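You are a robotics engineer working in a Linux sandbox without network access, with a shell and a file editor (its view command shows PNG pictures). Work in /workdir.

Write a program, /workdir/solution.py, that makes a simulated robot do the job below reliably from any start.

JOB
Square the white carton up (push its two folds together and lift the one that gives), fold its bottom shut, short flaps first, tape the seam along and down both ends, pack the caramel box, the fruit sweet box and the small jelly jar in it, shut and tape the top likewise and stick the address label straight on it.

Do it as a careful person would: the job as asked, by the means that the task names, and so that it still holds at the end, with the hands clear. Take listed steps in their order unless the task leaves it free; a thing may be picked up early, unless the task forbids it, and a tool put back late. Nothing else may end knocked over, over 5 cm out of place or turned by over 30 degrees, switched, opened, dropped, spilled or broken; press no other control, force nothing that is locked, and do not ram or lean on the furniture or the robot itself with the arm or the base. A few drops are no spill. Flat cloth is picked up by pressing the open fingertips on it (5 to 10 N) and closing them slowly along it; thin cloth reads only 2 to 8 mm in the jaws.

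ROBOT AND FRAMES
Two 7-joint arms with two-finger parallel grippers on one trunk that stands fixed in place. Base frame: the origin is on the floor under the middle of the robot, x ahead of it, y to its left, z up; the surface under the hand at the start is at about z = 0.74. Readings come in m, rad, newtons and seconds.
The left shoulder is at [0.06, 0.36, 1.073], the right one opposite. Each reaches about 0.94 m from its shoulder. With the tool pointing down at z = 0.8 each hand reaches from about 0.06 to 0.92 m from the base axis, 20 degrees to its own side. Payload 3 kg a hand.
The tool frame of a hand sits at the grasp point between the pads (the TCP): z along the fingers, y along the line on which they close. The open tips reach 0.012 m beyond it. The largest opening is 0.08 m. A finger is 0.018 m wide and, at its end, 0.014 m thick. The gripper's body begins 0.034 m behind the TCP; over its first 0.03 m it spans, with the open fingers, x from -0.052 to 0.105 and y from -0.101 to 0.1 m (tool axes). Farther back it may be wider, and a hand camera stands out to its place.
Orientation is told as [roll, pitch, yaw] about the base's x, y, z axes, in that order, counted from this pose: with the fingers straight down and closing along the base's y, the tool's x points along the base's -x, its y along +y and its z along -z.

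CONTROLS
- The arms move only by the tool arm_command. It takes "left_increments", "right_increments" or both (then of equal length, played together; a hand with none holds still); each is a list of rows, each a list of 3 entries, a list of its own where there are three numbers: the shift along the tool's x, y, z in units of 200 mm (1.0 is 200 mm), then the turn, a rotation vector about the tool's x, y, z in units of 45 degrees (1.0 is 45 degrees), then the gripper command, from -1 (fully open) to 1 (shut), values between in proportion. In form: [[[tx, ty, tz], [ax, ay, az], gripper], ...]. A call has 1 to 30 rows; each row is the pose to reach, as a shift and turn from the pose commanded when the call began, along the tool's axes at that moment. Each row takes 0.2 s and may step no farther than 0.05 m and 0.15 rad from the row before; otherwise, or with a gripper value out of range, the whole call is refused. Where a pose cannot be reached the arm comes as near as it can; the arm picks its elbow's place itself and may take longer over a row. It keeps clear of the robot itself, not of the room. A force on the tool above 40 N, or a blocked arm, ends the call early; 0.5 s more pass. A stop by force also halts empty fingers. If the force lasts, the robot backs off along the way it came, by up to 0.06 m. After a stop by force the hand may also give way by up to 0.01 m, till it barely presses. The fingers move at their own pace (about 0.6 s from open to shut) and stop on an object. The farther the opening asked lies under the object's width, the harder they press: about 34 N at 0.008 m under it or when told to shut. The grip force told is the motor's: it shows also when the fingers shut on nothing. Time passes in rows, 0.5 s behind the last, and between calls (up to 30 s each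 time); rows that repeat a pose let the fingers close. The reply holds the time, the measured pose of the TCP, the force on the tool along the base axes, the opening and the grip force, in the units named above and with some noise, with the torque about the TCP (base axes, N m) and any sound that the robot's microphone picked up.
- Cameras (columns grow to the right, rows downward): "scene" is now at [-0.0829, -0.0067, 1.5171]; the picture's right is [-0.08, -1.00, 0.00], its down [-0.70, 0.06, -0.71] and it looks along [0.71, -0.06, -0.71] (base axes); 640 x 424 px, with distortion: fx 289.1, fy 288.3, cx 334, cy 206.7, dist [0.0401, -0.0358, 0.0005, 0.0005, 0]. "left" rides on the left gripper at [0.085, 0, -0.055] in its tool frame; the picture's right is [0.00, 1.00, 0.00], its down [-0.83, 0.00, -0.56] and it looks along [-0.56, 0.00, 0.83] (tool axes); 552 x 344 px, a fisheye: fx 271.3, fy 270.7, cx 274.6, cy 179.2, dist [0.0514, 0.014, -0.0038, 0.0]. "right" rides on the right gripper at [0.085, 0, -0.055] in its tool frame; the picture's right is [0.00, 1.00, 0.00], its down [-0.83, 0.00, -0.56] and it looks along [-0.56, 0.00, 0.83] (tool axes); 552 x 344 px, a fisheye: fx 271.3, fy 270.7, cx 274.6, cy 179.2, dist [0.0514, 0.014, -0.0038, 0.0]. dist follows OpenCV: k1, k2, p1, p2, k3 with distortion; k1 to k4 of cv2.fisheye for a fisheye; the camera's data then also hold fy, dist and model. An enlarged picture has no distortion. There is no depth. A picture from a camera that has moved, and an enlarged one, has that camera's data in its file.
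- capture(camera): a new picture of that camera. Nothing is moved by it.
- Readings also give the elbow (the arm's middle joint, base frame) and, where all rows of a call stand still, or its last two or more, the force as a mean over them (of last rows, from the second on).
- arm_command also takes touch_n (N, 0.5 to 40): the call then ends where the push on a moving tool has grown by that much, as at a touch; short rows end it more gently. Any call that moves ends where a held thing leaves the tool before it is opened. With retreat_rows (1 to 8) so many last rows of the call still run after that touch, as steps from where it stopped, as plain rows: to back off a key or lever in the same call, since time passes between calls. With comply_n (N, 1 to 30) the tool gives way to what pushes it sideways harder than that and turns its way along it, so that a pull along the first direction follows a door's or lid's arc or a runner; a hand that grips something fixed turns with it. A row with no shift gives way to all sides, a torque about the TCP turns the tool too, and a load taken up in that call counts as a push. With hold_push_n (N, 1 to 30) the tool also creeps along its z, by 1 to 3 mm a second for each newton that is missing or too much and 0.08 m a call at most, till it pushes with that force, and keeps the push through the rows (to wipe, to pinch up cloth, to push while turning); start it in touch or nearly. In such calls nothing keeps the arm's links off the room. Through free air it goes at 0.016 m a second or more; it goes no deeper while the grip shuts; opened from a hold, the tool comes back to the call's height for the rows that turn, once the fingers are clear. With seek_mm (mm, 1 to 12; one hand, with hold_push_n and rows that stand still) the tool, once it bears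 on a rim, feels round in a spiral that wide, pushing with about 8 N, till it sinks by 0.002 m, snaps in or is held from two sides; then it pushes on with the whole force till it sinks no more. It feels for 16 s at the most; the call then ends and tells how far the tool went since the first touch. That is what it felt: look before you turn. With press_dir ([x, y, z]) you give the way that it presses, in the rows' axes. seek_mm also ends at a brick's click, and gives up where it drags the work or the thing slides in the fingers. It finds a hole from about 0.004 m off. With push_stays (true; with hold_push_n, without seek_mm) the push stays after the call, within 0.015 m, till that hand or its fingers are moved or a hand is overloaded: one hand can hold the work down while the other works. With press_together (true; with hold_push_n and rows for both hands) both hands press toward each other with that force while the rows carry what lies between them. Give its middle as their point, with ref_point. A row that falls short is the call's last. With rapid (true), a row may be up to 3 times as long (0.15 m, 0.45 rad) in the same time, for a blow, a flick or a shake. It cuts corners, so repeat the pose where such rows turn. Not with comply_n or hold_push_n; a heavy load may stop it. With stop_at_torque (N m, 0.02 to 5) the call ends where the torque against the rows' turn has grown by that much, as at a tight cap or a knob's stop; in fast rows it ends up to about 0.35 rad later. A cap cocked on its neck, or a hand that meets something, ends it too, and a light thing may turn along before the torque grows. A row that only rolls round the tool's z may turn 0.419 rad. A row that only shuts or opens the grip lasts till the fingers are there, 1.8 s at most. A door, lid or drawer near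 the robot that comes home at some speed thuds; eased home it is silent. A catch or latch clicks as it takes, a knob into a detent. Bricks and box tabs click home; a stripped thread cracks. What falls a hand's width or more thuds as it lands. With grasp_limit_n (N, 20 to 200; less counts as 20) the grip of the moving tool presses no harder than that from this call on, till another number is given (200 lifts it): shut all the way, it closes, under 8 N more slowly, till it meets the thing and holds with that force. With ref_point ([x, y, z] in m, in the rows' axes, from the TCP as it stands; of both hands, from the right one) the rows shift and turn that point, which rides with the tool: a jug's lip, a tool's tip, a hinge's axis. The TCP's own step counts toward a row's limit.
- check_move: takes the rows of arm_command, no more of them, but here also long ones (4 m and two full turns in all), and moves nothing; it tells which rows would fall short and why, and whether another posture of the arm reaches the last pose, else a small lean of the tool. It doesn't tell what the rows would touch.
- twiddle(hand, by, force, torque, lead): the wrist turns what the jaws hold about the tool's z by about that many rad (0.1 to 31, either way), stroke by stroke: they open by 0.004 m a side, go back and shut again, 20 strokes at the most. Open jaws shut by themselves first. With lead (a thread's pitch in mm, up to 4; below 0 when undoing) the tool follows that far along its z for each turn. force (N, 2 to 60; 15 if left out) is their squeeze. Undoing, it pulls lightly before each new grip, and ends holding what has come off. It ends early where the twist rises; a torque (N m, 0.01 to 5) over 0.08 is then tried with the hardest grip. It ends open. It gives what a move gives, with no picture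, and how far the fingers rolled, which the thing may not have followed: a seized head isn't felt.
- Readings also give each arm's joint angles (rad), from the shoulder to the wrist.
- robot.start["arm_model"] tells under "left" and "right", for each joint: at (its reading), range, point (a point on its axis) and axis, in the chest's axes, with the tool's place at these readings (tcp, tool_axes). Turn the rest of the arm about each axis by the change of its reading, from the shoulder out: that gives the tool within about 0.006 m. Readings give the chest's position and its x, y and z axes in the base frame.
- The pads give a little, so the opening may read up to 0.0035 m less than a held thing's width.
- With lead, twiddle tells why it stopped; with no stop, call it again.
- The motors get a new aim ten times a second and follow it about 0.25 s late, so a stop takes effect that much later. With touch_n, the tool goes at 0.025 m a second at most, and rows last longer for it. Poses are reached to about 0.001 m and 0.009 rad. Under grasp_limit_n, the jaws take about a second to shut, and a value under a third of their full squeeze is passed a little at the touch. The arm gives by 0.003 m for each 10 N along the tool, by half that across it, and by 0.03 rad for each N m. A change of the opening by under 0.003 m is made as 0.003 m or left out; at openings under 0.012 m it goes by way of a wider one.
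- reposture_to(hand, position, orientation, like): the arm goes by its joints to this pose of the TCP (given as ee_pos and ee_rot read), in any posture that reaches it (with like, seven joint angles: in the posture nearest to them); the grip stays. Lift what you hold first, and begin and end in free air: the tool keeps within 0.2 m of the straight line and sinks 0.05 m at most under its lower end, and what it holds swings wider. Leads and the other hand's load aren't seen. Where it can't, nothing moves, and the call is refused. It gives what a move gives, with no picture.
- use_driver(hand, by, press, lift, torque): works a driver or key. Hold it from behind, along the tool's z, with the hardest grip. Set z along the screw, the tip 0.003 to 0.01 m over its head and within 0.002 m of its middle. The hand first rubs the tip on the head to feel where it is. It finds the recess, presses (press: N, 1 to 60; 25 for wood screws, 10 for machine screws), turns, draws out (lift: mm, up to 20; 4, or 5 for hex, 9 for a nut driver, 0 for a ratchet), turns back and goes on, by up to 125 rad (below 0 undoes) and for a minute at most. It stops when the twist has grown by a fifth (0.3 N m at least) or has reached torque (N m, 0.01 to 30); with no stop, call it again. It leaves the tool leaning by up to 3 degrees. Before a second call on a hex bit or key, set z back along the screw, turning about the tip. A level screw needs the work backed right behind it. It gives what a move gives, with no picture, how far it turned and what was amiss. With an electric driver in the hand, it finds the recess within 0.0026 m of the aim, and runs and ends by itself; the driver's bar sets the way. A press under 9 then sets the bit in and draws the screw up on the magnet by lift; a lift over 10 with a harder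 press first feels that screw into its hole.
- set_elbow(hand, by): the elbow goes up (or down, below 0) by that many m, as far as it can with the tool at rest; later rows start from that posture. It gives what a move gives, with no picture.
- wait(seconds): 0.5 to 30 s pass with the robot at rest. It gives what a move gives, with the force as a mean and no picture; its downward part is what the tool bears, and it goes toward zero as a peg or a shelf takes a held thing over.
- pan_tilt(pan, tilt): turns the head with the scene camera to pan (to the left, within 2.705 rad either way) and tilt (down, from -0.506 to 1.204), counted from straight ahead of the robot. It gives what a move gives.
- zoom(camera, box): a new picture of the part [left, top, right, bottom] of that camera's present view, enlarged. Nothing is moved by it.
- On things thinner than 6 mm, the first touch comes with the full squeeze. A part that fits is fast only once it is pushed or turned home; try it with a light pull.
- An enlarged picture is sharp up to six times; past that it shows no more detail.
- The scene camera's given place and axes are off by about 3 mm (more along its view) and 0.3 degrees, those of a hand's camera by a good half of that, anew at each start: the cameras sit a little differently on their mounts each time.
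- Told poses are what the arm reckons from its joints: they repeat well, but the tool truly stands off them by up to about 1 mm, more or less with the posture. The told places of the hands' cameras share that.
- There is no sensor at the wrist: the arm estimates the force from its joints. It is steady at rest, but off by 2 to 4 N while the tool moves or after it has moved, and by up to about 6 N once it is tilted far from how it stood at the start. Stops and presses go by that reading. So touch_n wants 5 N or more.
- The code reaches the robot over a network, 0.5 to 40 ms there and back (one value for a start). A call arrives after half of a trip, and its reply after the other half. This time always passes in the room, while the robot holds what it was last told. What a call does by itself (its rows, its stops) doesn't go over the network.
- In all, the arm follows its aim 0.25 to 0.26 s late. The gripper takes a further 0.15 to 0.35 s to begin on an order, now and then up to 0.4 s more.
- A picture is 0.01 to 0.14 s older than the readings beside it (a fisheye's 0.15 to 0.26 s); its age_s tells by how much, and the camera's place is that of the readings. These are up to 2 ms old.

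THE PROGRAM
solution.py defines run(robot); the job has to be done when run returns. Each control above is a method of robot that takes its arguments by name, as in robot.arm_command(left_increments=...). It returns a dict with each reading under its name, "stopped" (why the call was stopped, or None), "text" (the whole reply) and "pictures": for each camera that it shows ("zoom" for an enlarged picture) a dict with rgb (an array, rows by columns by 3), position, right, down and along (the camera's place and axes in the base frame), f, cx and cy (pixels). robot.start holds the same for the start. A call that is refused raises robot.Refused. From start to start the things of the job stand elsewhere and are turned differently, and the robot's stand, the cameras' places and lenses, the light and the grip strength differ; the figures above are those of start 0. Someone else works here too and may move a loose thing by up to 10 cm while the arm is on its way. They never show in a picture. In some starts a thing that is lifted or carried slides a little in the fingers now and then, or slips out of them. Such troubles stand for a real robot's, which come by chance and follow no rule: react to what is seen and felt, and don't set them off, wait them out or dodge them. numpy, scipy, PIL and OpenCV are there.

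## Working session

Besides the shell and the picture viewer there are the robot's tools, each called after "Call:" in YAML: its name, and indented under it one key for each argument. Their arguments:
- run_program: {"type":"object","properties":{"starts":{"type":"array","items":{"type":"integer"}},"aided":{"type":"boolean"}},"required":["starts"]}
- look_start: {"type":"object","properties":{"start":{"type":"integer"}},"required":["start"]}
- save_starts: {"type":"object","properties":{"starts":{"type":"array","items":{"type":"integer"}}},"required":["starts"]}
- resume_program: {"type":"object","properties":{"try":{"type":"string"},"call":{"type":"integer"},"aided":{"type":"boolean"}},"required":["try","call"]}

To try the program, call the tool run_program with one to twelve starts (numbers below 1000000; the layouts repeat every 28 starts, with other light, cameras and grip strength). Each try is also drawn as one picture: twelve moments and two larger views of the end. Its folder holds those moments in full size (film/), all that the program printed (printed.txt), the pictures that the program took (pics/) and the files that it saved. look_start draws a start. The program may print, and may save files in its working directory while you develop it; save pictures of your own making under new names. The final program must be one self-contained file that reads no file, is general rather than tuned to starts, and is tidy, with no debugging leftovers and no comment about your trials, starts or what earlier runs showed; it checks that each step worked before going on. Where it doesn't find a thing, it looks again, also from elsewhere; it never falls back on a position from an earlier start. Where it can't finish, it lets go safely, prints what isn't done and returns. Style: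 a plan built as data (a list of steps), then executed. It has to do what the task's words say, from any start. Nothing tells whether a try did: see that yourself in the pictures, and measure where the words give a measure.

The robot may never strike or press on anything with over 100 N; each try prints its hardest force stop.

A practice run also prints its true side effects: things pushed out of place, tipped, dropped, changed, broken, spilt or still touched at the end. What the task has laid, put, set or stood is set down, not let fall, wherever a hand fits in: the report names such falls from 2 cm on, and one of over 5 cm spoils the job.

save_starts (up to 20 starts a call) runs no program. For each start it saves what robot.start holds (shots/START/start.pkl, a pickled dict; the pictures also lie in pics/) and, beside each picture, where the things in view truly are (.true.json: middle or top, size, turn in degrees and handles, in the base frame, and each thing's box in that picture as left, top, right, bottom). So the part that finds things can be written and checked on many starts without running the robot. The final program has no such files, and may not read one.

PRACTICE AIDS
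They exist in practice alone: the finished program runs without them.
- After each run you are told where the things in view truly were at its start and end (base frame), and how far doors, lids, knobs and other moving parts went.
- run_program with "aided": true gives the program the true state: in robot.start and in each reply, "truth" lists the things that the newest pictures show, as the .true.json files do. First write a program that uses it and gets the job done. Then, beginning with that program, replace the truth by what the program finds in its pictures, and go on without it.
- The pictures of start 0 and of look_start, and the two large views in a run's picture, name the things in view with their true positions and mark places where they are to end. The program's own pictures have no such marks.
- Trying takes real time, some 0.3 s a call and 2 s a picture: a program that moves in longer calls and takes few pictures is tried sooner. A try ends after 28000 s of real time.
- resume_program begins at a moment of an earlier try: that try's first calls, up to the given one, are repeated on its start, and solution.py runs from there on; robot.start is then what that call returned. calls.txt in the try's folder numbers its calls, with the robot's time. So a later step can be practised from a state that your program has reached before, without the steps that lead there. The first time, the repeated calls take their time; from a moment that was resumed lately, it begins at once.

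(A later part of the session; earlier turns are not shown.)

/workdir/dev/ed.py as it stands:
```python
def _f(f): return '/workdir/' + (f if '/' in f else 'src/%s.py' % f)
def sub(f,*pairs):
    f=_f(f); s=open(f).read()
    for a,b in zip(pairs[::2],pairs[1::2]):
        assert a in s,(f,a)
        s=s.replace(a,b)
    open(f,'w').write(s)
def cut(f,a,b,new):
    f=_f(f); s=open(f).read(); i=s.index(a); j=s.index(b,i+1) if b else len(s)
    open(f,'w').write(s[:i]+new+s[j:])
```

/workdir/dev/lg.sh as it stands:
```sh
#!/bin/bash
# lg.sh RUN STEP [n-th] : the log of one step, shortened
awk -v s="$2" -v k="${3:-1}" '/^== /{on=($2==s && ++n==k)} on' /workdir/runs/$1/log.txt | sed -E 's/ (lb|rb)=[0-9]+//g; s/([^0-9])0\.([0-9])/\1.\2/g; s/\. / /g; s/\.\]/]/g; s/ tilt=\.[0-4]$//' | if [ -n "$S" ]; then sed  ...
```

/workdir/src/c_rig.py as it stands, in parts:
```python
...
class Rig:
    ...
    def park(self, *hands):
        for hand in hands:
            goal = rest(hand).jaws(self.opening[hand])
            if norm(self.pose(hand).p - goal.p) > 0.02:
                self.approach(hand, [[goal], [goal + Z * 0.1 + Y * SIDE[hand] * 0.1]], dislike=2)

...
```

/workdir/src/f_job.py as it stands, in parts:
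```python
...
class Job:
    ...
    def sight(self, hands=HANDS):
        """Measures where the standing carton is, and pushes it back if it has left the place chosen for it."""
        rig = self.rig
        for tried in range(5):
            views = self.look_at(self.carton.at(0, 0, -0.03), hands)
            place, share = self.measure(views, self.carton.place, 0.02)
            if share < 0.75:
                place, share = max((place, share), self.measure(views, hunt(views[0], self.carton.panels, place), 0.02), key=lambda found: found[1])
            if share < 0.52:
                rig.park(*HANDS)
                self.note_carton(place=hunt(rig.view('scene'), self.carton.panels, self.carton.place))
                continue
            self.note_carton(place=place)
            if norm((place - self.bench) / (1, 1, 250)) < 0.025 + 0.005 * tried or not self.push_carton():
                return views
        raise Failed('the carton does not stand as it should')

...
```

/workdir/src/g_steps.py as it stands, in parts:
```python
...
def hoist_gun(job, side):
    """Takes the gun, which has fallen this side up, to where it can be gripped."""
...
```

```bash
cd /workdir && sed -n 285,560p src/g_steps.py
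```

```text
    if 'tube' in job.places:
        return
    rig = job.rig
    rig.approach_both(opening_paths(laid(*job.places['flat carton'])), ['flat carton'])
    place, share = fit([rig.view(hand) for hand in HANDS], lambda *at: FLAT_OUTLINE.moved(laid(*at)),
                       job.places['flat carton'], vec(0.01, 0.01, 2), 0.016)
    job.log('find', 'flat carton', place, 0, share)
    if share < 0.3:
        raise Failed('the flat carton is no longer where it was')
    del rig.room['flat carton']
    job.note_tube(*place, 45)
    raise_fold(job, laid(*place), FLAT)


def sight_tube(job):
    """Measures where the opened carton lies and how far it is open."""
    rig, guess = job.rig, job.places['tube'][:3]
    views = job.look_at(laid(*guess).at(0, 0, 0.12), HANDS)

    def best(guesses):
        return max((fit(views, lying_tube, values, vec(0.02, 0.02, 8, 10), 0.03) for values in guesses), key=lambda found: found[1])

    values, share = best([*guess, angle] for angle in (90, 75))
    if share < 0.6:
        values, share = best([values, *([*hunt(views[0], lying_tube, [*guess, angle]), angle] for angle in (90, 70, 50, 30, 15, 4))])
    job.log('tube', values, share)
    if share < 0.4:
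        raise Failed('the carton is not to be seen')
    job.note_tube(*values)
    return laid(*values[:3]), values[3]


def push_back(job, flat, by):
    """Pushes the half open carton to the right by its left fold."""
    rig, u = job.rig, flat.R[:, 0]
    start = backstop(flat, FLAT).jaws(0.08) + Z * 0.002
    path = [start + Z * 0.1, start, start + u * by, start + u * (by - 0.02) + Z * 0.1]
    rig.park('right')
    rig.approach('left', [[pose + Z * 0.004 for pose in path]], ['carton', 'pushed'])
    rig.move('left', *path, step=0.005, touch_n=12)
    job.note_tube(*place_of(flat + u * by), job.places['tube'][3])


def bend_from_above(job, flat, angle):
    """Bends the nearly square carton on with one hand on its upper wall."""
    rig, turns = job.rig, (0, 180, -30, 150, 30, 210)
    hand, index = rig.approach_either([[on_tube(flat, angle, toward) + Z * 0.03, *(on_tube(flat, a, toward) for a in steps(angle, 140, 10))]
                                       for toward in turns], ['carton'], 0.05)
    job.lower(hand, on_tube(flat, angle, turns[index]), 0.002, 5)
    rig.press(hand, [on_tube(flat, max(a, angle), turns[index]) for a in steps(angle - 12, 90, 1)], -Z, FIRM)
    overbend(job, hand, lambda a: on_tube(flat, a, turns[index]))


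def square_carton(job):
    for least in (87, 86, 85, 83, 80):
        flat, angle = sight_tube(job)
        astray = (laid(*job.layout.flat).p - flat.p) @ flat.R[:, 0]
        if angle > least - 3 * job.tries:
            return
        if angle < 4:
            del job.places['tube'], job.rig.room['carton']
            job.note('flat carton', place_of(flat))
            raise Failed('the carton is still flat')
        if angle > 78:
            bend_from_above(job, flat, angle)
        elif astray > 0.03:
            push_back(job, flat, astray + 0.01)
        else:
            job.rig.approach_both(opening_paths(flat, angle), ['carton'])
            raise_fold(job, flat, angle)
    raise Failed('the carton does not stay square')


def stand_carton_up(job):
    rig = job.rig
    flat, angle = laid(*job.places['tube'][:3]), job.places['tube'][3]
    ways = stand_up_ways(rig, flat, angle, job.layout.bench)
    if not ways:
        raise Failed('no arm can stand the carton up')
    hand = ways[0][1]
    paths = stand_up_paths(flat, angle, job.layout.bench, hand)
    rig.park(other(hand))
    before, pinch, *carry, down = paths[rig.approach(hand, paths, ['carton'], 0.1)]
    rig.move(hand, pinch, step=0.01)
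    rig.jaws(hand, 0, grasp_limit_n=20)
    job.log('pinch', hand, rig.width(hand))
    if not 0.001 < rig.width(hand) < 0.008:
        rig.jaws(hand, pinch.opening)
        rig.move(hand, before)
        raise Failed('the flap is not in the fingers')
    if rig.move(hand, *carry, step=0.012) or rig.width(hand) < 0.001:
        rig.jaws(hand, pinch.opening)
        raise Failed('the carton has slipped out of the hand')
    job.log('carried', rig.width(hand))
    job.lower(hand, down, 0.006, 5)
    job.log('down')
    rig.jaws(hand, 0.03)
    job.rise(hand, 0.06)
    job.bench, job.carton = job.layout.bench, Carton(job.layout.bench, BOTTOM_UP)
    job.note_carton()


def fold_short_flaps(job):
    rig = job.rig
    paths, carton = job.close_in(short_flap_paths), job.carton
    if not rig.play({hand: between(path[:-2], 0.006) for hand, path in paths.items()}, touch_n=18):
        rig.play({hand: between(path[-3:], 0.001) for hand, path in paths.items()}, touch_n=8)
    angle = 5 * min(rig.progress(hand, path) for hand, path in paths.items()) - 5
    job.log('folded', angle)
    rig.robot.wait(seconds=SETTING_TIME)
    rig.retrace(paths, 26)
    rig.move_both({hand: rig.pose(hand) + carton.u * SIDE[hand] * 0.07 * (angle > 90) + Z * 0.02 for hand in HANDS})
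    job.note_carton(short=min(92, 0.6 * angle))
    if angle < 138:
        raise Failed('the short flaps catch on something')


def fold_long_flaps(job):
    rig = job.rig
    paths, carton = job.close_in(long_flap_paths), job.carton
    rig.play({hand: between(path, 0.006) for hand, path in paths.items()}, touch_n=18)
    angle = 5 * min(rig.progress(hand, path) for hand, path in paths.items()) - 5
    job.log('folded', angle)
    rig.retrace(paths, 14)
    if angle < 60:
        raise Failed('the long flaps catch on the short ones')
    rig.move_both({hand: rig.pose(hand) - carton.w * SIDE[hand] * 0.03 + Z * 0.04 for hand in HANDS})
    job.note_carton(long=45)


def slide_gun(job, goal):
    job.rig.park('left')
    if norm((goal - job.places['tape gun'])[:2]) > 0.012:
        job.slide('right', 'tape gun', goal, GUN_HUB, 10)


def hoist_gun(job, side):
    """Takes the gun, which has fallen this side up, to where it can be gripped."""
    def hoistable(rig, place):
        roomy = [[*path, path[-1] + 0.02 * X] for path in hoist_paths(laid(*place), side)
                 if rig.hand_gap('right', between(path), ['table', 'tape gun']) > 0.03]
        return rig.gaps(laid(*place).all(GUN_BALLS), ['table', 'tape gun', 'leaflet']).min() > 0.025 and rig.ways('right', roomy, ['tape gun'], 1)

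    rig = job.rig
    goal = laid(*gun_berth(rig, vec(0.6, -0.3, 0), 0.3, (0, 40, -40, 80, -80), gun_lands))
    slide_gun(job, gun_berth(rig, job.places['tape gun'], 0.2, fits=hoistable))
    paths = hoist_paths(laid(*job.places['tape gun']), side)
    index = rig.approach('right', paths, ['tape gun'], 0.05)
    if job.grasp('right', 'tape gun', *paths[index], 20):
        job.hold('right', 'tape gun', laid(*job.places['tape gun']).inverse() @ paths[index][1])
        rig.load['right'] = [(0, 0, z, 0.08) for z in (0.13, 0.23)]
        *landing, down = landing_path(goal, HOISTS[index][0] * side)
        rig.approach('right', [[*landing, down]], ['table', 'label', 'carton'])
        job.check_hold('right')
        job.log('hanging')
        rig.move('right', *landing, step=0.005, touch_n=15)
        job.lower('right', down, 0.002)
        job.log('landed')
        job.let_go('right', 0.05)
        job.rise('right', 0.1)
    job.find_fallen('tape gun')


def take_gun(job):
    if 'right' in job.held:
        return
    for _ in range(3):
        job.rig.park('left')
        if job.looks['tape gun'][0] is OVERTURNED_GUN:
            hoist_gun(job, -1)
            continue
        with suppress(Unreachable):
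            if not gun_fits(job.rig, job.places['tape gun'], 0.014 if job.tries else 0.007):
                slide_gun(job, gun_berth(job.rig, job.places['tape gun']))
            return job.take('right', 'tape gun', [GUN_GRIP])
        hoist_gun(job, 1)
    raise Failed('the tape gun does not lie so that it can be taken')


def carry_gun(job, goal):
    take_gun(job)
    job.put('right', [goal])


def park_gun(job):
    if job.layout.aside:
        slide_carton(job, job.layout.clear)
        carry_gun(job, job.layout.parking)


def hold_down(job, path, force):
    rig = job.rig
    rig.move('left', path[-1] + Z * 0.004, step=0.004, touch_n=force)
    rig.press('left', [rig.pose('left')] * 5, -Z, force, push_stays=True)


def bear(job, aimed, pose, way, face):
    """Presses the roller this way on a face that should pass through the point; tells how much deeper the face lies."""
    rig, depth, shut = job.rig, 0, job.rig.width('right')
    for _ in range(6):
        goal = pose + way * depth
        rig.play({'right': between([aimed, goal], 0.003) + [goal]}, aimed)
        roller = (rig.pose('right') @ job.held['right'][1].inverse()).at(*GUN_ROLLER)
        found = (roller - face) @ way + ROLLER
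        found -= max(0, rig.width('right') - shut) * norm(np.cross(roller - rig.pose('right').p, way)) / PAD
        job.log('bear', found, job.gunlog())
        if found < depth + 0.002:
            return goal, found
        aimed, depth = goal, found
    raise Failed('the roller does not find the carton')


def roll(job, aimed, leg, shift):
    path = between([aimed, *(pose + shift for pose in leg)], 0.005)
    if job.rig.play({'right': path}, aimed, touch_n=20):
        raise Failed('the tape gun is caught')
    return path[-1]


def change_hold(job, ahead):
    """Moves the left hand from the seam to where the right arm does not meet it on the path ahead."""
    rig, paths = job.rig, steady_paths(job.carton)
    job.rise('left', 0.05)
    theirs = rig.balls('right', follow('right', between([rig.pose('right'), *ahead]), rig.joints('right')[None])[0][0, ::2])
    rated = [(way.cost + crowding(apart(*theirs, *rig.balls('left', way.track[-1:], way.opening))), way)
             for way in rig.ways('left', paths, ['carton'])]
    for cost, way in sorted(rated, key=lambda option: option[0])[:24:2]:
        if cost < np.inf and rig.travel('left', way):
            rig.jaws('left', way.opening)
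            job.log('steady', way.index, round(cost, 1), apart(*theirs, *rig.balls('left', follow('left', paths[way.index], rig.joints('left')[None])[0][0, -1:])).min())
            return hold_down(job, paths[way.index], 25)
    raise Failed('the left hand finds no hold')


def check_gun(job):
    """Sees how far the gun has slid along its handle, and sets it down if that is too far to work with."""
    rig = job.rig
    job.check_hold('right')
    view, gun = rig.view('right'), rig.pose('right') @ GUN_GRIP.inverse()
    (slid, _), share = max((fit([view], lambda x, z: GUN_OUTLINE.moved(gun + gun.R @ (x, 0, z)), (guess, 0), vec(0.01, 0.005))
                            for guess in steps(-0.008, 0.04, 0.008)), key=lambda found: found[1])
    job.log('in hand', slid, share)
    job.hold('right', 'tape gun', GUN_GRIP - X * (slid if share > 0.33 else 0.05))
    if share < 0.33 or slid > 0.012:
        rig.park('left')
        job.put('right', gun_places(job), droop=0.12)
        raise Failed('the tape gun has slid in the fingers')


def poise_gun(job, tilt):
    """Takes the gun to where the tape begins; gives the last tilt, this one or a greater, that the arms have room for."""
    rig, carton = job.rig, job.carton
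    rig.park('left')
    shut = rig.imagine([], rig.load['right'], carton=carton.changed(long=90).blocks())
    holds = [path[1:] for path in steady_paths(carton)]
    options = [(last, shut.pairs({'left': holds, 'right': [sum(tape_legs(carton, GUN_GRIP, last), [])]}, ['carton'])) for last in steps(tilt, 34, 8)]
    _, last, pairs = cheapest((pairs[0].cost + 0.15 * last, last, pairs) for last, pairs in options if pairs)
    if not pairs or not any(rig.travel('right', way) for way in {pair.right.cost: pair.right for pair in pairs}.values()):
        raise Failed('the arms find no way to tape the carton')
    job.log('poised', round(last), round(pairs[0].cost, 1))
    return last


def tape_seam(job):
    rig = job.rig
    job.sight(['left'])
    carton, u, weak = job.carton, job.carton.u, ramp(rig.reading['right_grasp_force'], 34, 22)
    last = poise_gun(job, 26 - 14 * weak)
    check_gun(job)
    legs = tape_legs(carton, job.held['right'][1], last, 0.002 + 0.007 * weak + 0.002 * job.tries)
    rig.approach('left', [straddle_path(carton)], ['carton'])
    job.confirm([rig.view('left'), rig.view('scene')])
    hold_down(job, straddle_path(carton), 18)
    job.note_carton(long=90)
    job.log('held', job.gunlog())
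    if rig.move('right', *legs[0], step=0.005, touch_n=12) and rig.progress('right', legs[0]) < 2:
```

```bash
cd /workdir && for s in 1 3; do dev/lg.sh 087_start40 $s; done; tail -25 runs/087_start40/log.txt | cut -c1-220; cat src/h_plan.py
```

```text
== 1 choose where to work #10 t=12 real 30
#10 benches 10.9 2.7 F [-1 -1 1] [-0 0 -0]
#10 places [-.02 .08 0 ] [-.05 -.03 0 ] [ .61 .1 -53 ] [-.02 .06] [ .16 -.23 0 ] F [-1 -1 1] [-0 0 -0]
== 3 set the tape gun aside #38 t=95 real 286
  find flat carton [  .648   .293 -77.469] .71 .88 ERR -4,2/.4
  find flat carton [  .636   .363 -75.607] .70 .88 ERR -6,9/.4
  find flat carton [  .639   .372 -76.472] .71 .89 ERR -4,9/.3
  find tape gun [ .764 -.067 12.647] .60 .76 ERR 1,1/.6
  !MOVED #70 red tape gun [ .764 -.068  .769] [.749, -.006, .769] 12.0 0
  find tape gun [ .75  -.005 13.161] .61 .77 ERR 1,1/.2
  find tape gun [ .749 -.004 12.789] .87 .88 ERR 0,2/-.2
#81 grasp .022 F [-0 0 1] [ 0 -0 0] th=2.0 c=[.662 .287 .747] yaw=-76.9
  !MOVED #82 red tape gun [ .748 -.006  .769] [.743, -.041, .77] 13.0 1
  STOP #82 stopped in row 11 (right hand): the held thing left the tool; the commanded pose is now the measured one
  find tape gun [ .743 -.041 13.351] .77 .78 ERR 0,2/.4
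  find tape gun [ .742 -.043 14.325] .58 .92 ERR -1,-0/1.3
  !MOVED #95 red tape gun [ .743 -.043  .769] [.725, -.02, .769] 13.0 0
  find tape gun [ .723 -.02  13.636] .57 .92 ERR -1,1/.6
#105 grasp .022 F [-0 0 1] [ 0 0 -0] th=2.0 c=[.662 .287 .747] yaw=-76.9
  !MOVED #106 red tape gun [ .725 -.021  .769] [.631, -.043, .926] 13.0 71
  !MOVED #107 red tape gun [ .631 -.043  .926] [.631, -.043, .957] 14.0 70
  !SLIP #109 red tape gun [ 10  17 148] [  2  17 148] -180.0 107
ERROR ob.log('hanging', job.gunlog())
                       ~~~~~~~~~~^^
  File "solution.py", line 2307, in _gunlog
    out = 'rol %s w=%.1f' % ((1000 * (job.carton.pose.inverse().at(*g.at(*GUN_ROLLER)))).round(0), 1000 * rig.width('right'))
                                      ^^^^^^^^^^^^^^^
AttributeError: 'NoneType' object has no attribute 'pose'

  find flat carton [  0.648   0.293 -77.469] 0.71 0.88 ERR -4,2/0.4
  find flat carton [  0.636   0.363 -75.607] 0.70 0.88 ERR -6,9/0.4
  find flat carton [  0.639   0.372 -76.472] 0.71 0.89 ERR -4,9/0.3
  find tape gun [ 0.764 -0.067 12.647] 0.60 0.76 ERR 1,1/0.6
  !MOVED #70 red tape gun [ 0.764 -0.068  0.769] [0.749, -0.006, 0.769] 12.0 0
  find tape gun [ 0.75  -0.005 13.161] 0.61 0.77 ERR 1,1/0.2
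  find tape gun [ 0.749 -0.004 12.789] 0.87 0.88 ERR 0,2/-0.2
#81 grasp 0.022 F [-0. 0. 1.] [ 0. -0. 0.] th=2.0 c=[0.662 0.287 0.747] yaw=-76.9 tilt=0.0
  !MOVED #82 red tape gun [ 0.748 -0.006  0.769] [0.743, -0.041, 0.77] 13.0 1
  STOP #82 stopped in row 11 (right hand): the held thing left the tool; the commanded pose is now the measured one
  find tape gun [ 0.743 -0.041 13.351] 0.77 0.78 ERR 0,2/0.4
  find tape gun [ 0.742 -0.043 14.325] 0.58 0.92 ERR -1,-0/1.3
  !MOVED #95 red tape gun [ 0.743 -0.043  0.769] [0.725, -0.02, 0.769] 13.0 0
  find tape gun [ 0.723 -0.02  13.636] 0.57 0.92 ERR -1,1/0.6
#105 grasp 0.022 F [-0. 0. 1.] [ 0. 0. -0.] th=2.0 c=[0.662 0.287 0.747] yaw=-76.9 tilt=0.1
  !MOVED #106 red tape gun [ 0.725 -0.021  0.769] [0.631, -0.043, 0.926] 13.0 71
  !MOVED #107 red tape gun [ 0.631 -0.043  0.926] [0.631, -0.043, 0.957] 14.0 70
  !SLIP #109 red tape gun [ 10.  17. 148.] [  2.  17. 148.] -180.0 107
ERROR ob.log('hanging', job.gunlog())
                       ~~~~~~~~~~^^
  File "solution.py", line 2307, in _gunlog
    out = 'rol %s w=%.1f' % ((1000 * (job.carton.pose.inverse().at(*g.at(*GUN_ROLLER)))).round(0), 1000 * rig.width('right'))
                                      ^^^^^^^^^^^^^^^
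AttributeError: 'NoneType' object has no attribute 'pose'

# ---------------------------------------------------------------- the plan
# Each step: what it is, how it is done, and how many steps to go back if it fails.

Step = namedtuple('Step', 'what action back arguments', defaults=(0, ()))
PLAN = [
    Step('look the table over', survey),
    Step('choose where to work', plan_places, 1),
    Step('set the goods aside', clear_goods),
    Step('set the tape gun aside', park_gun),
    Step('slide the flat carton between the hands', slide_carton),
    Step('open the carton', open_carton, 1),
    Step('square the carton', square_carton, 2),
    Step('stand the carton bottom up', stand_carton_up, 1),
    Step('fold the short bottom flaps', fold_short_flaps),
    Step('fold the long bottom flaps', fold_long_flaps, 1),
    Step('take the tape gun', take_gun),
    Step('tape the bottom', tape_seam, 1),
    Step('put the tape gun down', put_gun),
    Step('check the bottom tape', check_tape, 3),
    Step('turn the carton upright', flip_carton),
    Step('check that it stands upright', check_upright, 1),
    Step('pack the caramel box', pack, 0, [CARAMEL]),
    Step('pack the fruit sweet box', pack, 0, [FRUIT]),
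    Step('pack the jelly jar', pack, 0, [JAR]),
    Step('fold the short top flaps', fold_short_flaps),
    Step('fold the long top flaps', fold_long_flaps, 1),
    Step('take the tape gun again', take_gun),
    Step('tape the top', tape_seam, 1),
    Step('put the tape gun down again', put_gun),
    Step('check the top tape', check_tape, 3),
    Step('slide the parcel aside', shift_parcel),
    Step('fetch the tape gun', fetch_gun),
    Step('slide the tape gun back', return_gun),
    Step('take the label', take_label),
    Step('stick the label on', stick_label),
    Step('press the label down', press_label),
    Step('check the label', check_label, 3),
    Step('take the hands away', stand_clear),
]
TRIES = 4


def run(robot):
    job, at, failures = Job(robot), 0, [0] * len(PLAN)
    while at < len(PLAN):
        step, job.tries = PLAN[at], max(failures[at:])
        try:
            step.action(job, *step.arguments)
            at += 1
        except (Failed, robot.Refused) as why:
            print('Could not %s: %s.' % (step.what, why))
            failures[at] += 1
            job.back_off()
            if failures[at] == TRIES:
                job.give_up()
                print('Not done: %s.' % '; '.join(step.what for step in PLAN[at:]))
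                return
            at -= step.back
```

```bash
cd /workdir && sed -n '79,85p' runs/087_start40/calls.txt | cut -c1-250; ls runs/087_start40 runs/087_start40/film | tr '\n' ' '; grep -l "left the tool" runs/*/log.txt; grep -h "SLIP" runs/07[89]*/log.txt runs/08[67]*/log.txt runs/06[89]*/log.txt | grep -v "tape gun" | cut -c1-120 | head -40
```

```text
79 159.5 s arm_command
80 161.6 s arm_command
81 163.4 s arm_command
82 166.4 s arm_command
83 167.5 s arm_command
84 168.2 s arm_command
85 169.0 s reposture_to
runs/087_start40: calls.txt film film.png log.txt pics pics.pkl printed.txt solution.py state1.pkl state2.pkl state3.pkl  runs/087_start40/film: 00_0s.png 01_6s.png 02_50s.png 03_62s.png 04_79s.png 05_89s.png 06_110s.png 07_124s.png 08_149s.png 09_166s.png 10_195s.png 11_213s.png runs/062_start7/log.txt
runs/063_start10/log.txt
runs/063_start15/log.txt
runs/064_start23/log.txt
runs/065_start23/log.txt
runs/068_start10/log.txt
runs/069_start15/log.txt
runs/069_start23/log.txt
runs/069_start5/log.txt
runs/078_start34/log.txt
runs/078_start42/log.txt
runs/078_start45/log.txt
runs/087_start40/log.txt
runs/087_start55/log.txt
runs/087_start59/log.txt
  !SLIP #403 fruit sweet box [ 9.  1. 12.] [ 8. -3. 19.] 39.0 4
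  !SLIP #430 small jelly jar [10.  0. 21.] [12.  1. 24.] 12.0 5
  !SLIP #409 fruit sweet box [ 6.  0. 13.] [ 6. -1. 17.] -147.0 13
  !SLIP #433 small jelly jar [ 6. -0. 23.] [ 9.  2. 27.] 68.0 5
  !SLIP #356 fruit sweet box [ 7.  0. 13.] [ 7. -1. 18.] -145.0 10
  !SLIP #379 small jelly jar [ 7.  0. 23.] [ 9.  2. 26.] -32.0 5
  !SLIP #323 fruit sweet box [ 7.  0. 13.] [ 7.  0. 18.] 34.0 20
  !SLIP #32 caramel box [ -40. -152.  113.] [-152. -226.  270.] 153.0 0
  !SLIP #33 caramel box [-152. -226.  270.] [-291. -266.  363.] 153.0 0
  !SLIP #34 caramel box [-291. -266.  363.] [-421. -258.  394.] 153.0 0
  !SLIP #343 fruit sweet box [ 4. -0. 13.] [ 4. -0. 16.] -146.0 12
  !SLIP #368 small jelly jar [ 5. -1. 23.] [ 6.  2. 27.] 136.0 5
  !SLIP #374 fruit sweet box [ 9.  1. 13.] [10. -1. 18.] 35.0 8
  !SLIP #399 small jelly jar [11.  0. 22.] [12.  1. 25.] 159.0 5
  !SLIP #363 fruit sweet box [ 5.  0. 13.] [ 6. -1. 18.] 36.0 9
  !SLIP #388 small jelly jar [ 7.  0. 23.] [ 8.  1. 26.] 172.0 5
  !SLIP #343 caramel box [-6. -1. 15.] [-5. -0. 19.] -143.0 5
  !SLIP #363 fruit sweet box [ 5. -0. 13.] [ 2. -0. 23.] 37.0 21
  !SLIP #391 small jelly jar [ 6. -2. 23.] [ 7.  2. 26.] -112.0 5
  !SLIP #335 fruit sweet box [ 8.  1. 13.] [ 7. -1. 18.] 33.0 8
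  !SLIP #359 small jelly jar [ 7.  0. 22.] [ 9.  1. 26.] 74.0 5
  !SLIP #256 caramel box [-9.  1. 14.] [-8.  0. 18.] 30.0 9
  !SLIP #286 fruit sweet box [11.  1. 14.] [12. -1. 18.] 32.0 10
  !SLIP #321 small jelly jar [11.  1. 22.] [12.  1. 24.] -87.0 5
  !SLIP #319 fruit sweet box [ 8. -0. 12.] [ 7. -1. 20.] 42.0 8
  !SLIP #342 small jelly jar [ 5. -1. 24.] [ 7.  2. 27.] 166.0 5
  !SLIP #380 fruit sweet box [11.  0. 13.] [10. -2. 18.] -142.0 9
  !SLIP #408 small jelly jar [10.  0. 21.] [10.  1. 25.] 175.0 5
  !SLIP #113 caramel box [-10. -21. 115.] [-104.   -4.  278.] 4.0 0
  !SLIP #114 caramel box [-104.   -4.  278.] [-237.   34.  370.] 4.0 0
  !SLIP #115 caramel box [-237.   34.  370.] [-369.   78.  394.] 4.0 0
  !SLIP #354 caramel box [-11.   0.  15.] [-11.  -1.  18.] -145.0 8
  !SLIP #379 fruit sweet box [ 8.  0. 13.] [ 9. -2. 19.] 35.0 8
  !SLIP #403 small jelly jar [ 7. -0. 22.] [ 8.  1. 27.] 112.0 5
  !SLIP #350 caramel box [-11.  -0.  15.] [-13.   0.  18.] -142.0 9
  !SLIP #376 fruit sweet box [ 8. -0. 14.] [ 6. -2. 19.] 39.0 7
  !SLIP #325 caramel box [-10.  -1.  14.] [-9. -0. 17.] -152.0 11
  !SLIP #355 fruit sweet box [ 9. -0. 13.] [ 9. -1. 18.] -149.0 7
  !SLIP #379 small jelly jar [ 6. -1. 23.] [ 7.  1. 25.] -136.0 5
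  !SLIP #304 caramel box [-9.  0. 14.] [-9. -0. 17.] -145.0 7
```

```bash
cd /workdir && for f in $(grep -l "left the tool" runs/*/log.txt); do echo "## $f"; awk '/^==/{h=$0} /left the tool/{print h; print substr(p,1,110); print substr($0,1,60); getline; print substr($0,1,110)} {p=$0}' $f; done | cut -c1-130
```

```text
## runs/062_start7/log.txt
== 2 set the goods aside #8 t=9 real 68
  find jelly jar [ 0.616  0.382 -0.   ] 1.00 1.00 ERR -3,-0/0.0
  STOP #17 stopped in row 5 (left hand): the held thing left
  !SLIP #19 small jelly jar [ 149. -125.   32.] [ 239. -270.   36.] -97.0 0
== 10 take the tape gun #184 t=385 real 412
  !MOVED #209 red tape gun [ 0.779 -0.213  0.769] [0.746, -0.231, 0.769] 7.0 0
  STOP #209 stopped in row 10 (right hand): the held thing l
  find tape gun [ 0.749 -0.231  7.072] 0.72 0.94 ERR 3,-0/0.1
## runs/063_start10/log.txt
== 2 set the goods aside #8 t=8 real 66
  find jelly jar [ 0.757  0.277 -0.059] 1.00 1.00 ERR -3,-1/0.0
  STOP #18 stopped in row 5 (left hand): the held thing left
  find jelly jar [  0.758   0.276 -17.452] 1.00 1.00 ERR -3,-2/0.0
## runs/063_start15/log.txt
== 2 set the goods aside #8 t=7 real 53
  find fruit sweet box [ 0.752  0.064 16.584] 0.93 0.97 ERR 1,-1/-0.4
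  STOP #52 stopped (left hand): the held thing left the tool
  reposture off by 0.77
## runs/064_start23/log.txt
== 2 set the goods aside #7 t=6 real 73
  find fruit sweet box [ 0.562  0.47  99.205] 0.99 1.00 ERR 0,1/0.2
  STOP #46 stopped (left hand): the held thing left the tool
FAILED 2 #46 the left arm was stopped on its way ['shift_goods', 'put', 'approach']
## runs/065_start23/log.txt
== 2 set the goods aside #7 t=6 real 37
  find caramel box [  0.642   0.352 143.098] 1.00 1.00 ERR -2,-1/0.1
  STOP #29 stopped in row 9 (left hand): the held thing left
  find caramel box [  0.642   0.351 142.848] 0.99 1.00 ERR -1,-0/-0.2
## runs/068_start10/log.txt
== 10 take the tape gun #147 t=338 real 425
  find tape gun [ 0.748 -0.235 -5.137] 0.82 0.95 ERR 2,0/-0.1
  STOP #172 stopped in row 9 (right hand): the held thing le
  find tape gun [ 0.733 -0.24   0.477] 0.79 0.95 ERR 1,1/0.5
## runs/069_start15/log.txt
== 22 put the tape gun down again #450 t=953 real 1255
  !SLIP #457 red tape gun [ 35. -17.  17.] [  3. -72. 140.] -73.0 0
  STOP #457 stopped (right hand): the held thing left the to
  reposture off by 1.21
## runs/069_start23/log.txt
== 2 set the goods aside #7 t=6 real 103
  find caramel box [  0.643   0.353 143.055] 1.00 1.00 ERR -1,-0/0.1
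  STOP #29 stopped in row 10 (left hand): the held thing lef
  find caramel box [  0.642   0.353 143.893] 1.00 1.00 ERR -2,1/-0.1
## runs/069_start5/log.txt
== 10 take the tape gun #200 t=425 real 548
  !MOVED #213 red tape gun [ 0.94  -0.253  0.769] [0.917, -0.282, 0.769] 6.0 0
  STOP #213 stopped in row 10 (right hand): the held thing l
  find tape gun [ 0.917 -0.28   5.542] 0.82 0.94 ERR -0,2/-0.5
## runs/078_start34/log.txt
== 11 tape the bottom #173 t=382 real 512
  !SLIP #180 red tape gun [ 37. -17.  17.] [140.  68. 236.] -76.0 127
  STOP #180 stopped (right hand): the held thing left the to
  reposture off by 1.12
## runs/078_start42/log.txt
== 2 set the goods aside #8 t=8 real 92
  find caramel box [  0.556   0.225 168.452] 0.99 1.00 ERR -1,-1/0.5
  STOP #17 stopped in row 7 (left hand): the held thing left
  find caramel box [  0.549   0.226 161.174] 0.98 1.00 ERR -1,-1/0.2
## runs/078_start45/log.txt
== 2 set the goods aside #6 t=4 real 115
  find caramel box [  0.667   0.125 141.214] 1.00 1.00 ERR -3,4/0.2
  STOP #31 stopped (left hand): the held thing left the tool
FAILED 2 #31 the left arm was stopped on its way ['shift_goods', 'put', 'approach']
## runs/087_start40/log.txt
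== 3 set the tape gun aside #38 t=95 real 286
  !MOVED #82 red tape gun [ 0.748 -0.006  0.769] [0.743, -0.041, 0.77] 13.0 1
  STOP #82 stopped in row 11 (right hand): the held thing le
  find tape gun [ 0.743 -0.041 13.351] 0.77 0.78 ERR 0,2/0.4
## runs/087_start55/log.txt
== 2 set the goods aside #87 t=142 real 368
#110 grasp 0.0511 F [-1. 1. -0.] [-3. 1. -0.] th=2.0 c=[0.697 0.031 0.747] yaw=-83.7 tilt=0.0
  STOP #112 stopped (left hand): the held thing left the too
FAILED 2 #112 the left arm was stopped on its way ['shift_goods', 'put', 'approach']
## runs/087_start59/log.txt
== 16 pack the caramel box #300 t=652 real 944
#308 grasp 0.051 F [ 2. -1. 4.] [ 1. -1. 2.] rb=94 th=89.2 c=[0.567 0.042 0.795] yaw=-59.3 tilt=0.0
  STOP #309 stopped in row 10 (left hand): the held thing le
  find caramel box [ 0.38   0.703 14.207] 0.98 0.84 ERR -3,1/0.2
```

```bash
cd /workdir && cat > /tmp/e.py <<'EOF'
exec(open('/workdir/dev/ed.py').read())
sub('g_steps', """    for _ in range(3):
        job.rig.park('left')
        if job.looks""", """    for tried in range(5):
        job.rig.park('left')
        if job.looks""", """        hoist_gun(job, 1)
""", """        if tried % 2:
            hoist_gun(job, 1)
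""")
EOF
python3 /tmp/e.py; grep -n "FAILED\|^== [1-6] " runs/087_start61/log.txt | cut -c1-160; dev/lg.sh 087_start61 4 | tail -5;  grep -B14 -A3 "FAILED" runs/087_start54/log.txt | cut -c1-170; cat src/c_rig.py
```

```text
10:== 1 choose where to work #7 t=6 real 18
13:== 2 set the goods aside #7 t=6 real 246
20:== 3 set the tape gun aside #36 t=92 real 324
30:== 4 slide the flat carton between the hands #85 t=174 real 405
34:== 5 open the carton #107 t=211 real 443
35:FAILED 5 #107 the arms find no way there together ['approach_both']
36:== 4 slide the flat carton between the hands #109 t=217 real 447
38:== 5 open the carton #112 t=221 real 452
39:FAILED 5 #112 the arms find no way there together ['approach_both']
40:== 4 slide the flat carton between the hands #114 t=226 real 456
42:== 5 open the carton #117 t=231 real 463
54:== 6 square the carton #144 t=322 real 593
== 4 slide the flat carton between the hands #85 t=174 real 405
  find flat carton [  .609   .336 -60.441] .59 .71 ERR 0,-1/-.1
  find flat carton [  .628   .256 -61.185] .61 .70 ERR 4,-6/-.1
  find flat carton [  .622   .241 -60.412] .58 .72 ERR 2,-2/.3
== 10 take the tape gun #190 t=413 real 609
  find tape gun [ 0.946 -0.341 14.852] 0.90 0.95 ERR 1,1/0.9
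#202 grasp 0.022 F [0. 0. 1.] [2. 1. 2.]
== 11 tape the bottom #203 t=437 real 634
#206 sight [0.636 0.064] [-52.7 -1.7 -0. 0.2 -1.3 -3. ] 0.92 ERR 3,-0/-0.1 bb=42 fb=43 lb=98 rb=93 th=88.9 c=[0.633 0.064 0.879] yaw=-52.7 tilt=0.0
#211 poised 23 1.9 F [-0. 1. 0.] [ 5. -1. -4.] bb=42 fb=43 lb=98 rb=93 th=88.9 c=[0.633 0.064 0.879] yaw=-52.6 tilt=0.1
#212 in hand -0.0002 0.6667 F [-0. 1. 0.] [ 5. -1. -4.] bb=42 fb=43 lb=98 rb=93 th=88.9 c=[0.633 0.064 0.879] yaw=-52.6 tilt=0.1
#216 confirm [0.634 0.066] [-52.7 -1.6 -0. -0.3 -1.9 -2.1] 0.74 ERR 1,2/-0.1 bb=42 fb=43 lb=98 rb=93 th=88.9 c=[0.633 0.064 0.879] yaw=-52.6 tilt=0.0
#218 held rol [186. 1. 20.] w=22.0 G=31 M=0.13 off [-1. -1. 0.] F [-2. -0. 17.] [ 4. -1. -3.] bb=79 fb=80 lb=98 rb=93 th=88.9 c=[0.633 0.064 0.879] yaw=-52.6 tilt=0.1
#220 bear 0.0018 rol [134. -0. -54.] w=22.0 G=31 M=-0.59 off [-1. -0. -0.] F [-3. 0. 17.] [ 8. -1. -3.] bb=80 fb=82 lb=98 rb=93 th=88.8 c=[0.633 0.064 0.879] yaw=-52.5 ti
#221 rolled [111. 14.] -2.1 rol [121. 0. 14.] w=22.4 G=31 M=-0.83 off [-1. 0. -0.] F [-4. -1. 16.] [14. -1. 2.] bb=86 fb=86 lb=98 rb=93 th=90.0 c=[0.631 0.064 0.879] yaw=
#222 bear 0.0049 rol [123. 0. 7.] w=22.4 G=31 M=-0.56 off [-0. -0. 0.] F [-2. 0. 18.] [11. -0. 2.] bb=87 fb=87 lb=98 rb=93 th=90.0 c=[0.631 0.064 0.879] yaw=-53.7 tilt=0.
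#223 bear 0.005 rol [123. 1. 7.] w=22.4 G=31 M=-0.38 off [-0. 0. -0.] F [-2. 1. 17.] [13. -2. 12.] bb=87 fb=87 lb=98 rb=93 th=90.0 c=[0.631 0.063 0.879] yaw=-53.7 tilt=0.
#224 rolled [38. 8.] -5.1 rol [111. 3. 11.] w=23.4 G=30 M=-0.60 off [-3. 2. 0.] F [-4. 1. 17.] [ 9. -0. -2.] bb=87 fb=87 lb=98 rb=93 th=90.1 c=[0.631 0.064 0.879] yaw=-53
FAILED 11 #224 the tape gun is caught ['roll']
== 10 take the tape gun #233 t=499 real 736
== 11 tape the bottom #233 t=499 real 736
#236 sight [0.634 0.064] [-53.8 -0.4 -0. -0.9 -0.3 0.7] 0.86 ERR 3,-0/-0.4 bb=87 fb=87 lb=98 rb=93 th=90.0 c=[0.631 0.064 0.879] yaw=-53.4 tilt=0.0
# ---------------------------------------------------------------- moving the robot

Way = namedtuple('Way', 'cost index track poses opening')
Pair = namedtuple('Pair', 'cost left right')


def other(hand):
    return HANDS[hand == 'left']


def crowding(gaps):
    """How awkward it is for the arms to work with these gaps between them."""
    return np.interp(gaps.min(), (0.002, 0.014, 0.04), (3, 1, 0), left=np.inf)


def rest(hand):
    return Pose((0.3, -SIDE[hand] * 0.52, 1.15), DOWN)


class Rig:
    """The robot, with what is known of the room round it."""

    def __init__(self, robot):
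        self.robot = robot
        self.reading = robot.wait(seconds=0.5)
        self.opening = {h: self.width(h) for h in HANDS}
        self.load = {h: [] for h in HANDS}
        self.views = {}
        self.room = {'table': [Box((1.0, 0, TABLE), np.eye(3), (0.62, 1.5, 0.1))],
                     'stand': [Box((-0.15, 0, 1.0), np.eye(3), (0.15, 0.13, 0.62)),
                               Box((0, 0, TABLE - 0.1), np.eye(3), (0.18, 0.6, 0.1))]}
        self.random = np.random.default_rng(0)
        self.seeds = np.clip(self.random.normal(Q_EASY, 1.0, (70, 7)), Q_LOW, Q_HIGH)

    def imagine(self, without=(), load=(), **things):
        """The robot in a room that lacks some things and has others, with this load in its right hand."""
        rig = copy(self)
        rig.room = {name: boxes for name, boxes in self.room.items() if name not in without} | things
        rig.load = {'left': [], 'right': list(load)}
        return rig

    def joints(self, hand):
        return np.array(self.reading[hand + '_joint angles'])

    def pose(self, hand):
        R = Rotation.from_euler('xyz', self.reading[hand + '_ee_rot']).as_matrix() @ DOWN
        return Pose(self.reading[hand + '_ee_pos'], R, self.opening[hand])

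    def width(self, hand):
        return self.reading[hand + '_grip_width']

    def play(self, paths, aimed=None, **options):
        """Runs the rows of one hand or both; tells whether they were stopped early.

        A hand that bears on something keeps its push, unless the pose at which it was last aimed is given.
        """
        count = max(map(len, paths.values()))
        for first in range(0, count, 30):
            rows, ends = {}, {}
            for hand, path in paths.items():
                now = aimed or self.pose(hand)
                part = [path[min(i, len(path) - 1)] for i in range(first, min(count, first + 30))]
                rows[hand + '_increments'] = [
                    [(now.R.T @ (to.p - now.p) / 0.2).tolist(),
                     (Rotation.from_matrix(now.R.T @ to.R).as_rotvec(degrees=True) / 45).tolist(),
                     float(np.clip(1 - to.opening / 0.04, -1, 1))] for to in part]
                self.opening[hand], ends[hand] = part[-1].opening, part[-1].p
            aimed = aimed and part[-1]
            self.reading = self.robot.arm_command(**rows, **options)
            if self.reading['stopped']:
                return True
            if 'out of reach' in self.reading['text'] and (aimed or max(norm(self.pose(hand).p - ends[hand]) for hand in ends) > 0.012):
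                raise Failed('an arm cannot follow its path')
        return False

    def move(self, hand, *poses, step=0.02, **options):
        return self.play({hand: between([self.pose(hand), *poses], step)}, **options)

    def move_both(self, goals, step=0.02, **options):
        return self.play({h: between([self.pose(h), goals[h]], step) for h in goals}, **options)

    def progress(self, hand, path):
        """To which pose of the path the hand has got."""
        return np.argmin([norm(pose.p - self.pose(hand).p) for pose in path])

    def retrace(self, paths, count):
        """Takes the hands back along their paths, by so many poses at most."""
        self.play({hand: between([self.pose(hand), *path[self.progress(hand, path[1:])::-1][:count - 1]]) for hand, path in paths.items()})

    def jaws(self, hand, opening, **options):
        if opening != self.opening[hand]:
            self.play({hand: [self.pose(hand).jaws(opening)]}, **options)

    def fitted(self, hand, path, way):
        """The path, shifted along this way so that it begins level with the hand."""
        return [pose + way * ((self.pose(hand).p - path[0].p) @ way) for pose in path]

    def press(self, hand, path, way, force, **options):
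        """Follows the path from where the hand is while pushing this way with this force."""
        for first in range(0, len(path) - 1, 29):
            self.play({hand: self.fitted(hand, path[first:first + 30], way)},
                      hold_push_n=force, press_dir=(way @ self.pose(hand).R).tolist(), **options)

    def balls(self, hand, Q, opening=None):
        fingers = finger_balls(self.opening[hand] if opening is None else opening)
        return body(hand, Q, fingers + self.load[hand])

    def gaps(self, points, ignore=()):
        """How far each point is from the nearest thing in the room."""
        return distance([box for name in self.room if name not in ignore for box in self.room[name]], points)

    def hand_gap(self, hand, poses, ignore=()):
        """The least gap between the hand with its load and the room at these poses."""
        balls = np.vstack([HAND_BALLS, finger_balls(poses[0].opening) + self.load[hand]])
        return (self.gaps(np.array([pose.all(balls) for pose in poses]), ignore) - balls[:, 3]).min()

    def clearance(self, hand, Q, ignore=(), opening=None):
        """For each row of joint angles, the least gap between this arm and anything else."""
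        middles, radii = self.balls(hand, Q, opening)
        gaps = [(self.gaps(middles[:, FOOT:], ignore) - radii[FOOT:]).min(1),
                apart(middles[:, WRIST:], radii[WRIST:], middles[:, :FOOT + 1], radii[:FOOT + 1]) - 0.02]
        if 'arm' not in ignore:
            gaps.append(apart(middles, radii, *self.balls(other(hand), self.joints(other(hand))[None])) - 0.01)
        return np.min(gaps, 0)

    def ways(self, hand, paths, ignore=(), dislike=0.0):
        """Postures in which the arm can follow one of the paths, best first; later paths are disliked by so much each."""
        found = []
        for index, path in enumerate(paths):
            if dislike and found and found[0].cost < dislike * index + 0.1:
                break
            poses = path[:1] + between(path, 0.04, 0.15)
            if self.hand_gap(hand, poses, ignore) < 0:
                continue
            tight = np.interp(self.hand_gap(hand, poses, [*ignore, 'table']), (0, 0.01, 0.02), (3, 0.6, 0))
            Q = stances(hand, path[0], np.vstack([self.joints(hand), self.seeds]))
            if not len(Q):
                continue
            tracks, miss = follow(hand, poses, Q)
            for track in tracks[miss < 1e-3]:
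                middles, radii = body(hand, track[:4] if 'pushed' in ignore else track)
                arm = self.gaps(middles[:, FOOT:FLANGE]) - radii[FOOT:FLANGE]
                links = arm[:, :WRIST - FOOT].min()
                if links > 0.012 and arm.min() > 0 and self.clearance(hand, track, ignore, path[0].opening).min() > 0:
                    moves = norm(np.diff(track, axis=0))
                    cost = (0.1 * norm(track - Q_EASY).mean() + 0.05 * (moves.sum() + norm(track[0] - self.joints(hand)))
                            + np.maximum(0, moves - 0.4).sum() + 3 * max(0, 0.3 - slack(track).min())
                            + 10 * max(0, 0.07 - links, 0.03 - arm.min()) + tight + dislike * index
                            + 0.4 * (norm(Q[miss > 1e-3] - track[0]) < 0.3).any())
                    found.append(Way(cost, index, track, poses, path[0].opening))
            found.sort(key=lambda way: way.cost)
        return found

    def pairs(self, paths, ignore=()):
        """Ways for the left and the right arm that keep clear of each other, best first."""
        sides = []
        for hand in HANDS:
            ways = self.ways(hand, paths[hand], ['arm', *ignore])
            ways = [way for index in range(len(paths[hand])) for way in [w for w in ways if w.index == index][:16:2]]
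            sides.append([(way, *self.balls(hand, way.track[np.linspace(0, len(way.track) - 1, 20).astype(int)], way.opening))
                          for way in ways])
        found = [Pair(left.cost + right.cost + crowding(apart(*a, *b)), left, right) for (left, *a), (right, *b) in product(*sides)
                 if left.index == right.index or 'alike' not in paths]
        return sorted((pair for pair in found if pair.cost < np.inf), key=lambda pair: pair.cost)

    def route(self, hand, goal):
        """Joint angles by way of which the arm gets to the goal through free air."""
        start = self.joints(hand)
        ends = self.clearance(hand, np.array([start, goal])) - 0.002

        def free(a, b):
            Q = np.linspace(a, b, int(np.abs(b - a).max() / 0.04) + 2)
            need = np.minimum(ends[0] + 0.04 * norm(Q - start), ends[1] + 0.04 * norm(Q - goal))
            return (self.clearance(hand, Q) > np.minimum(0.03, need)).all()

        if free(start, goal):
            return [goal]
        trees = [[[start]], [[goal]]]
        for i in range(600):
            via = start + np.clip(self.random.uniform(-0.4, 1.4), 0, 1) * (goal - start)
            via = solve(hand, tool_pose(hand, via) + self.random.normal(0.12 * Z, 0.05), via[None])[0][0]
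            via = np.clip(self.random.normal(via, min(0.8, i / 250)), Q_LOW + 0.05, Q_HIGH - 0.05)
            if self.clearance(hand, via[None])[0] < 0.03:
                continue
            joined = []
            for tree in trees:
                nearest = sorted(tree[1:], key=lambda branch: norm(branch[-1] - via))[:2]
                branch = next((b for b in tree[:1] + nearest if free(b[-1], via)), None)
                if branch:
                    tree.append(branch + [via])
                    joined.append(branch)
            if len(joined) == 2:
                return joined[0][1:] + [via] + joined[1][::-1]
        return None

    def swing(self, hand, goal, stride=0.7):
        start = self.joints(hand)
        for q in np.linspace(start, goal, int(np.abs(goal - start)[:6].max() / stride) + 2)[1:]:
            to = tool_pose(hand, q)
            try:
                self.reading = self.robot.reposture_to(
                    hand=hand, position=to.p.tolist(), like=q.tolist(),
                    orientation=Rotation.from_matrix(to.R @ DOWN).as_euler('xyz').tolist())
            except self.robot.Refused:
                if stride < 0.3:
                    raise
                self.swing(hand, q, 0.2)
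            if self.reading['stopped']:
                raise Failed('the %s arm was stopped on its way' % hand)

    def travel(self, hand, way):
        """Takes the arm to the beginning of a way; tells whether it got there, in a posture from which it can go on."""
        route = self.route(hand, way.track[0])
        try:
            for q in route or []:
                self.swing(hand, q)
        except self.robot.Refused:
            return False
        return bool(route) and follow(hand, way.poses, self.joints(hand)[None])[1][0] < 0.002

    def approach(self, hand, paths, ignore=(), dislike=0.0):
        """Takes the hand to the beginning of the path that suits the arm best, and tells which one that is."""
        for way in self.ways(hand, paths, ignore, dislike)[:12:2]:
            if self.travel(hand, way):
                self.jaws(hand, way.opening)
                return way.index
        raise Unreachable('the %s arm finds no way there' % hand)

    def approach_either(self, paths, ignore=(), dislike=0.0):
        """As approach, with the empty hand that suits best; gives that hand and its path."""
        rated = [(way.cost, hand) for hand in HANDS if not self.load[hand] for way in self.ways(hand, paths, ['arm', *ignore], dislike)[:1]]
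        if not rated:
            raise Unreachable('neither arm finds a way there')
        hand = min(rated)[1]
        self.park(other(hand))
        return hand, self.approach(hand, paths, ignore, dislike)

    def approach_both(self, paths, ignore=()):
        """Takes each hand to the beginning of one of its paths, and gives these paths."""
        for pair in self.pairs(paths, ignore)[:20:5]:
            ways = pair._asdict()
            order = sorted(HANDS, key=lambda h: -self.clearance(h, ways[h].track[:1], ignore)[0])
            if self.clearance(order[0], ways[order[0]].track[:1], ignore)[0] < 0:
                self.park(order[1])
            if all(self.travel(hand, ways[hand]) for hand in order):
                chosen = {hand: paths[hand][ways[hand].index] for hand in HANDS}
                self.move_both({hand: chosen[hand][0] for hand in HANDS})
                return chosen
        raise Unreachable('the arms find no way there together')

    def park(self, *hands):
        for hand in hands:
            goal = rest(hand).jaws(self.opening[hand])
            if norm(self.pose(hand).p - goal.p) > 0.02:
                self.approach(hand, [[goal], [goal + Z * 0.1 + Y * SIDE[hand] * 0.1]], dislike=2)

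    def view(self, camera, around=None):
        """A new picture; an enlarged one if points are given that it should show."""
        (a, a_size), (b, b_size) = (self.balls(hand, self.joints(hand)[None]) for hand in HANDS)
        parts = np.vstack([a[0], b[0]]), np.hstack([a_size, b_size])
        if around is None:
            self.views[camera] = View(self.robot.capture(camera=camera)['pictures'][camera], *parts)
            return self.views[camera]
        height, width, _ = self.views[camera].rgb.shape
        x, y = self.views[camera].pixels(np.array(around))
        box = np.clip([x.min(), y.min(), x.max(), y.max()], 0, [width, height] * 2).astype(int)
        return View(self.robot.zoom(camera=camera, box=box.tolist())['pictures']['zoom'], *parts)
```

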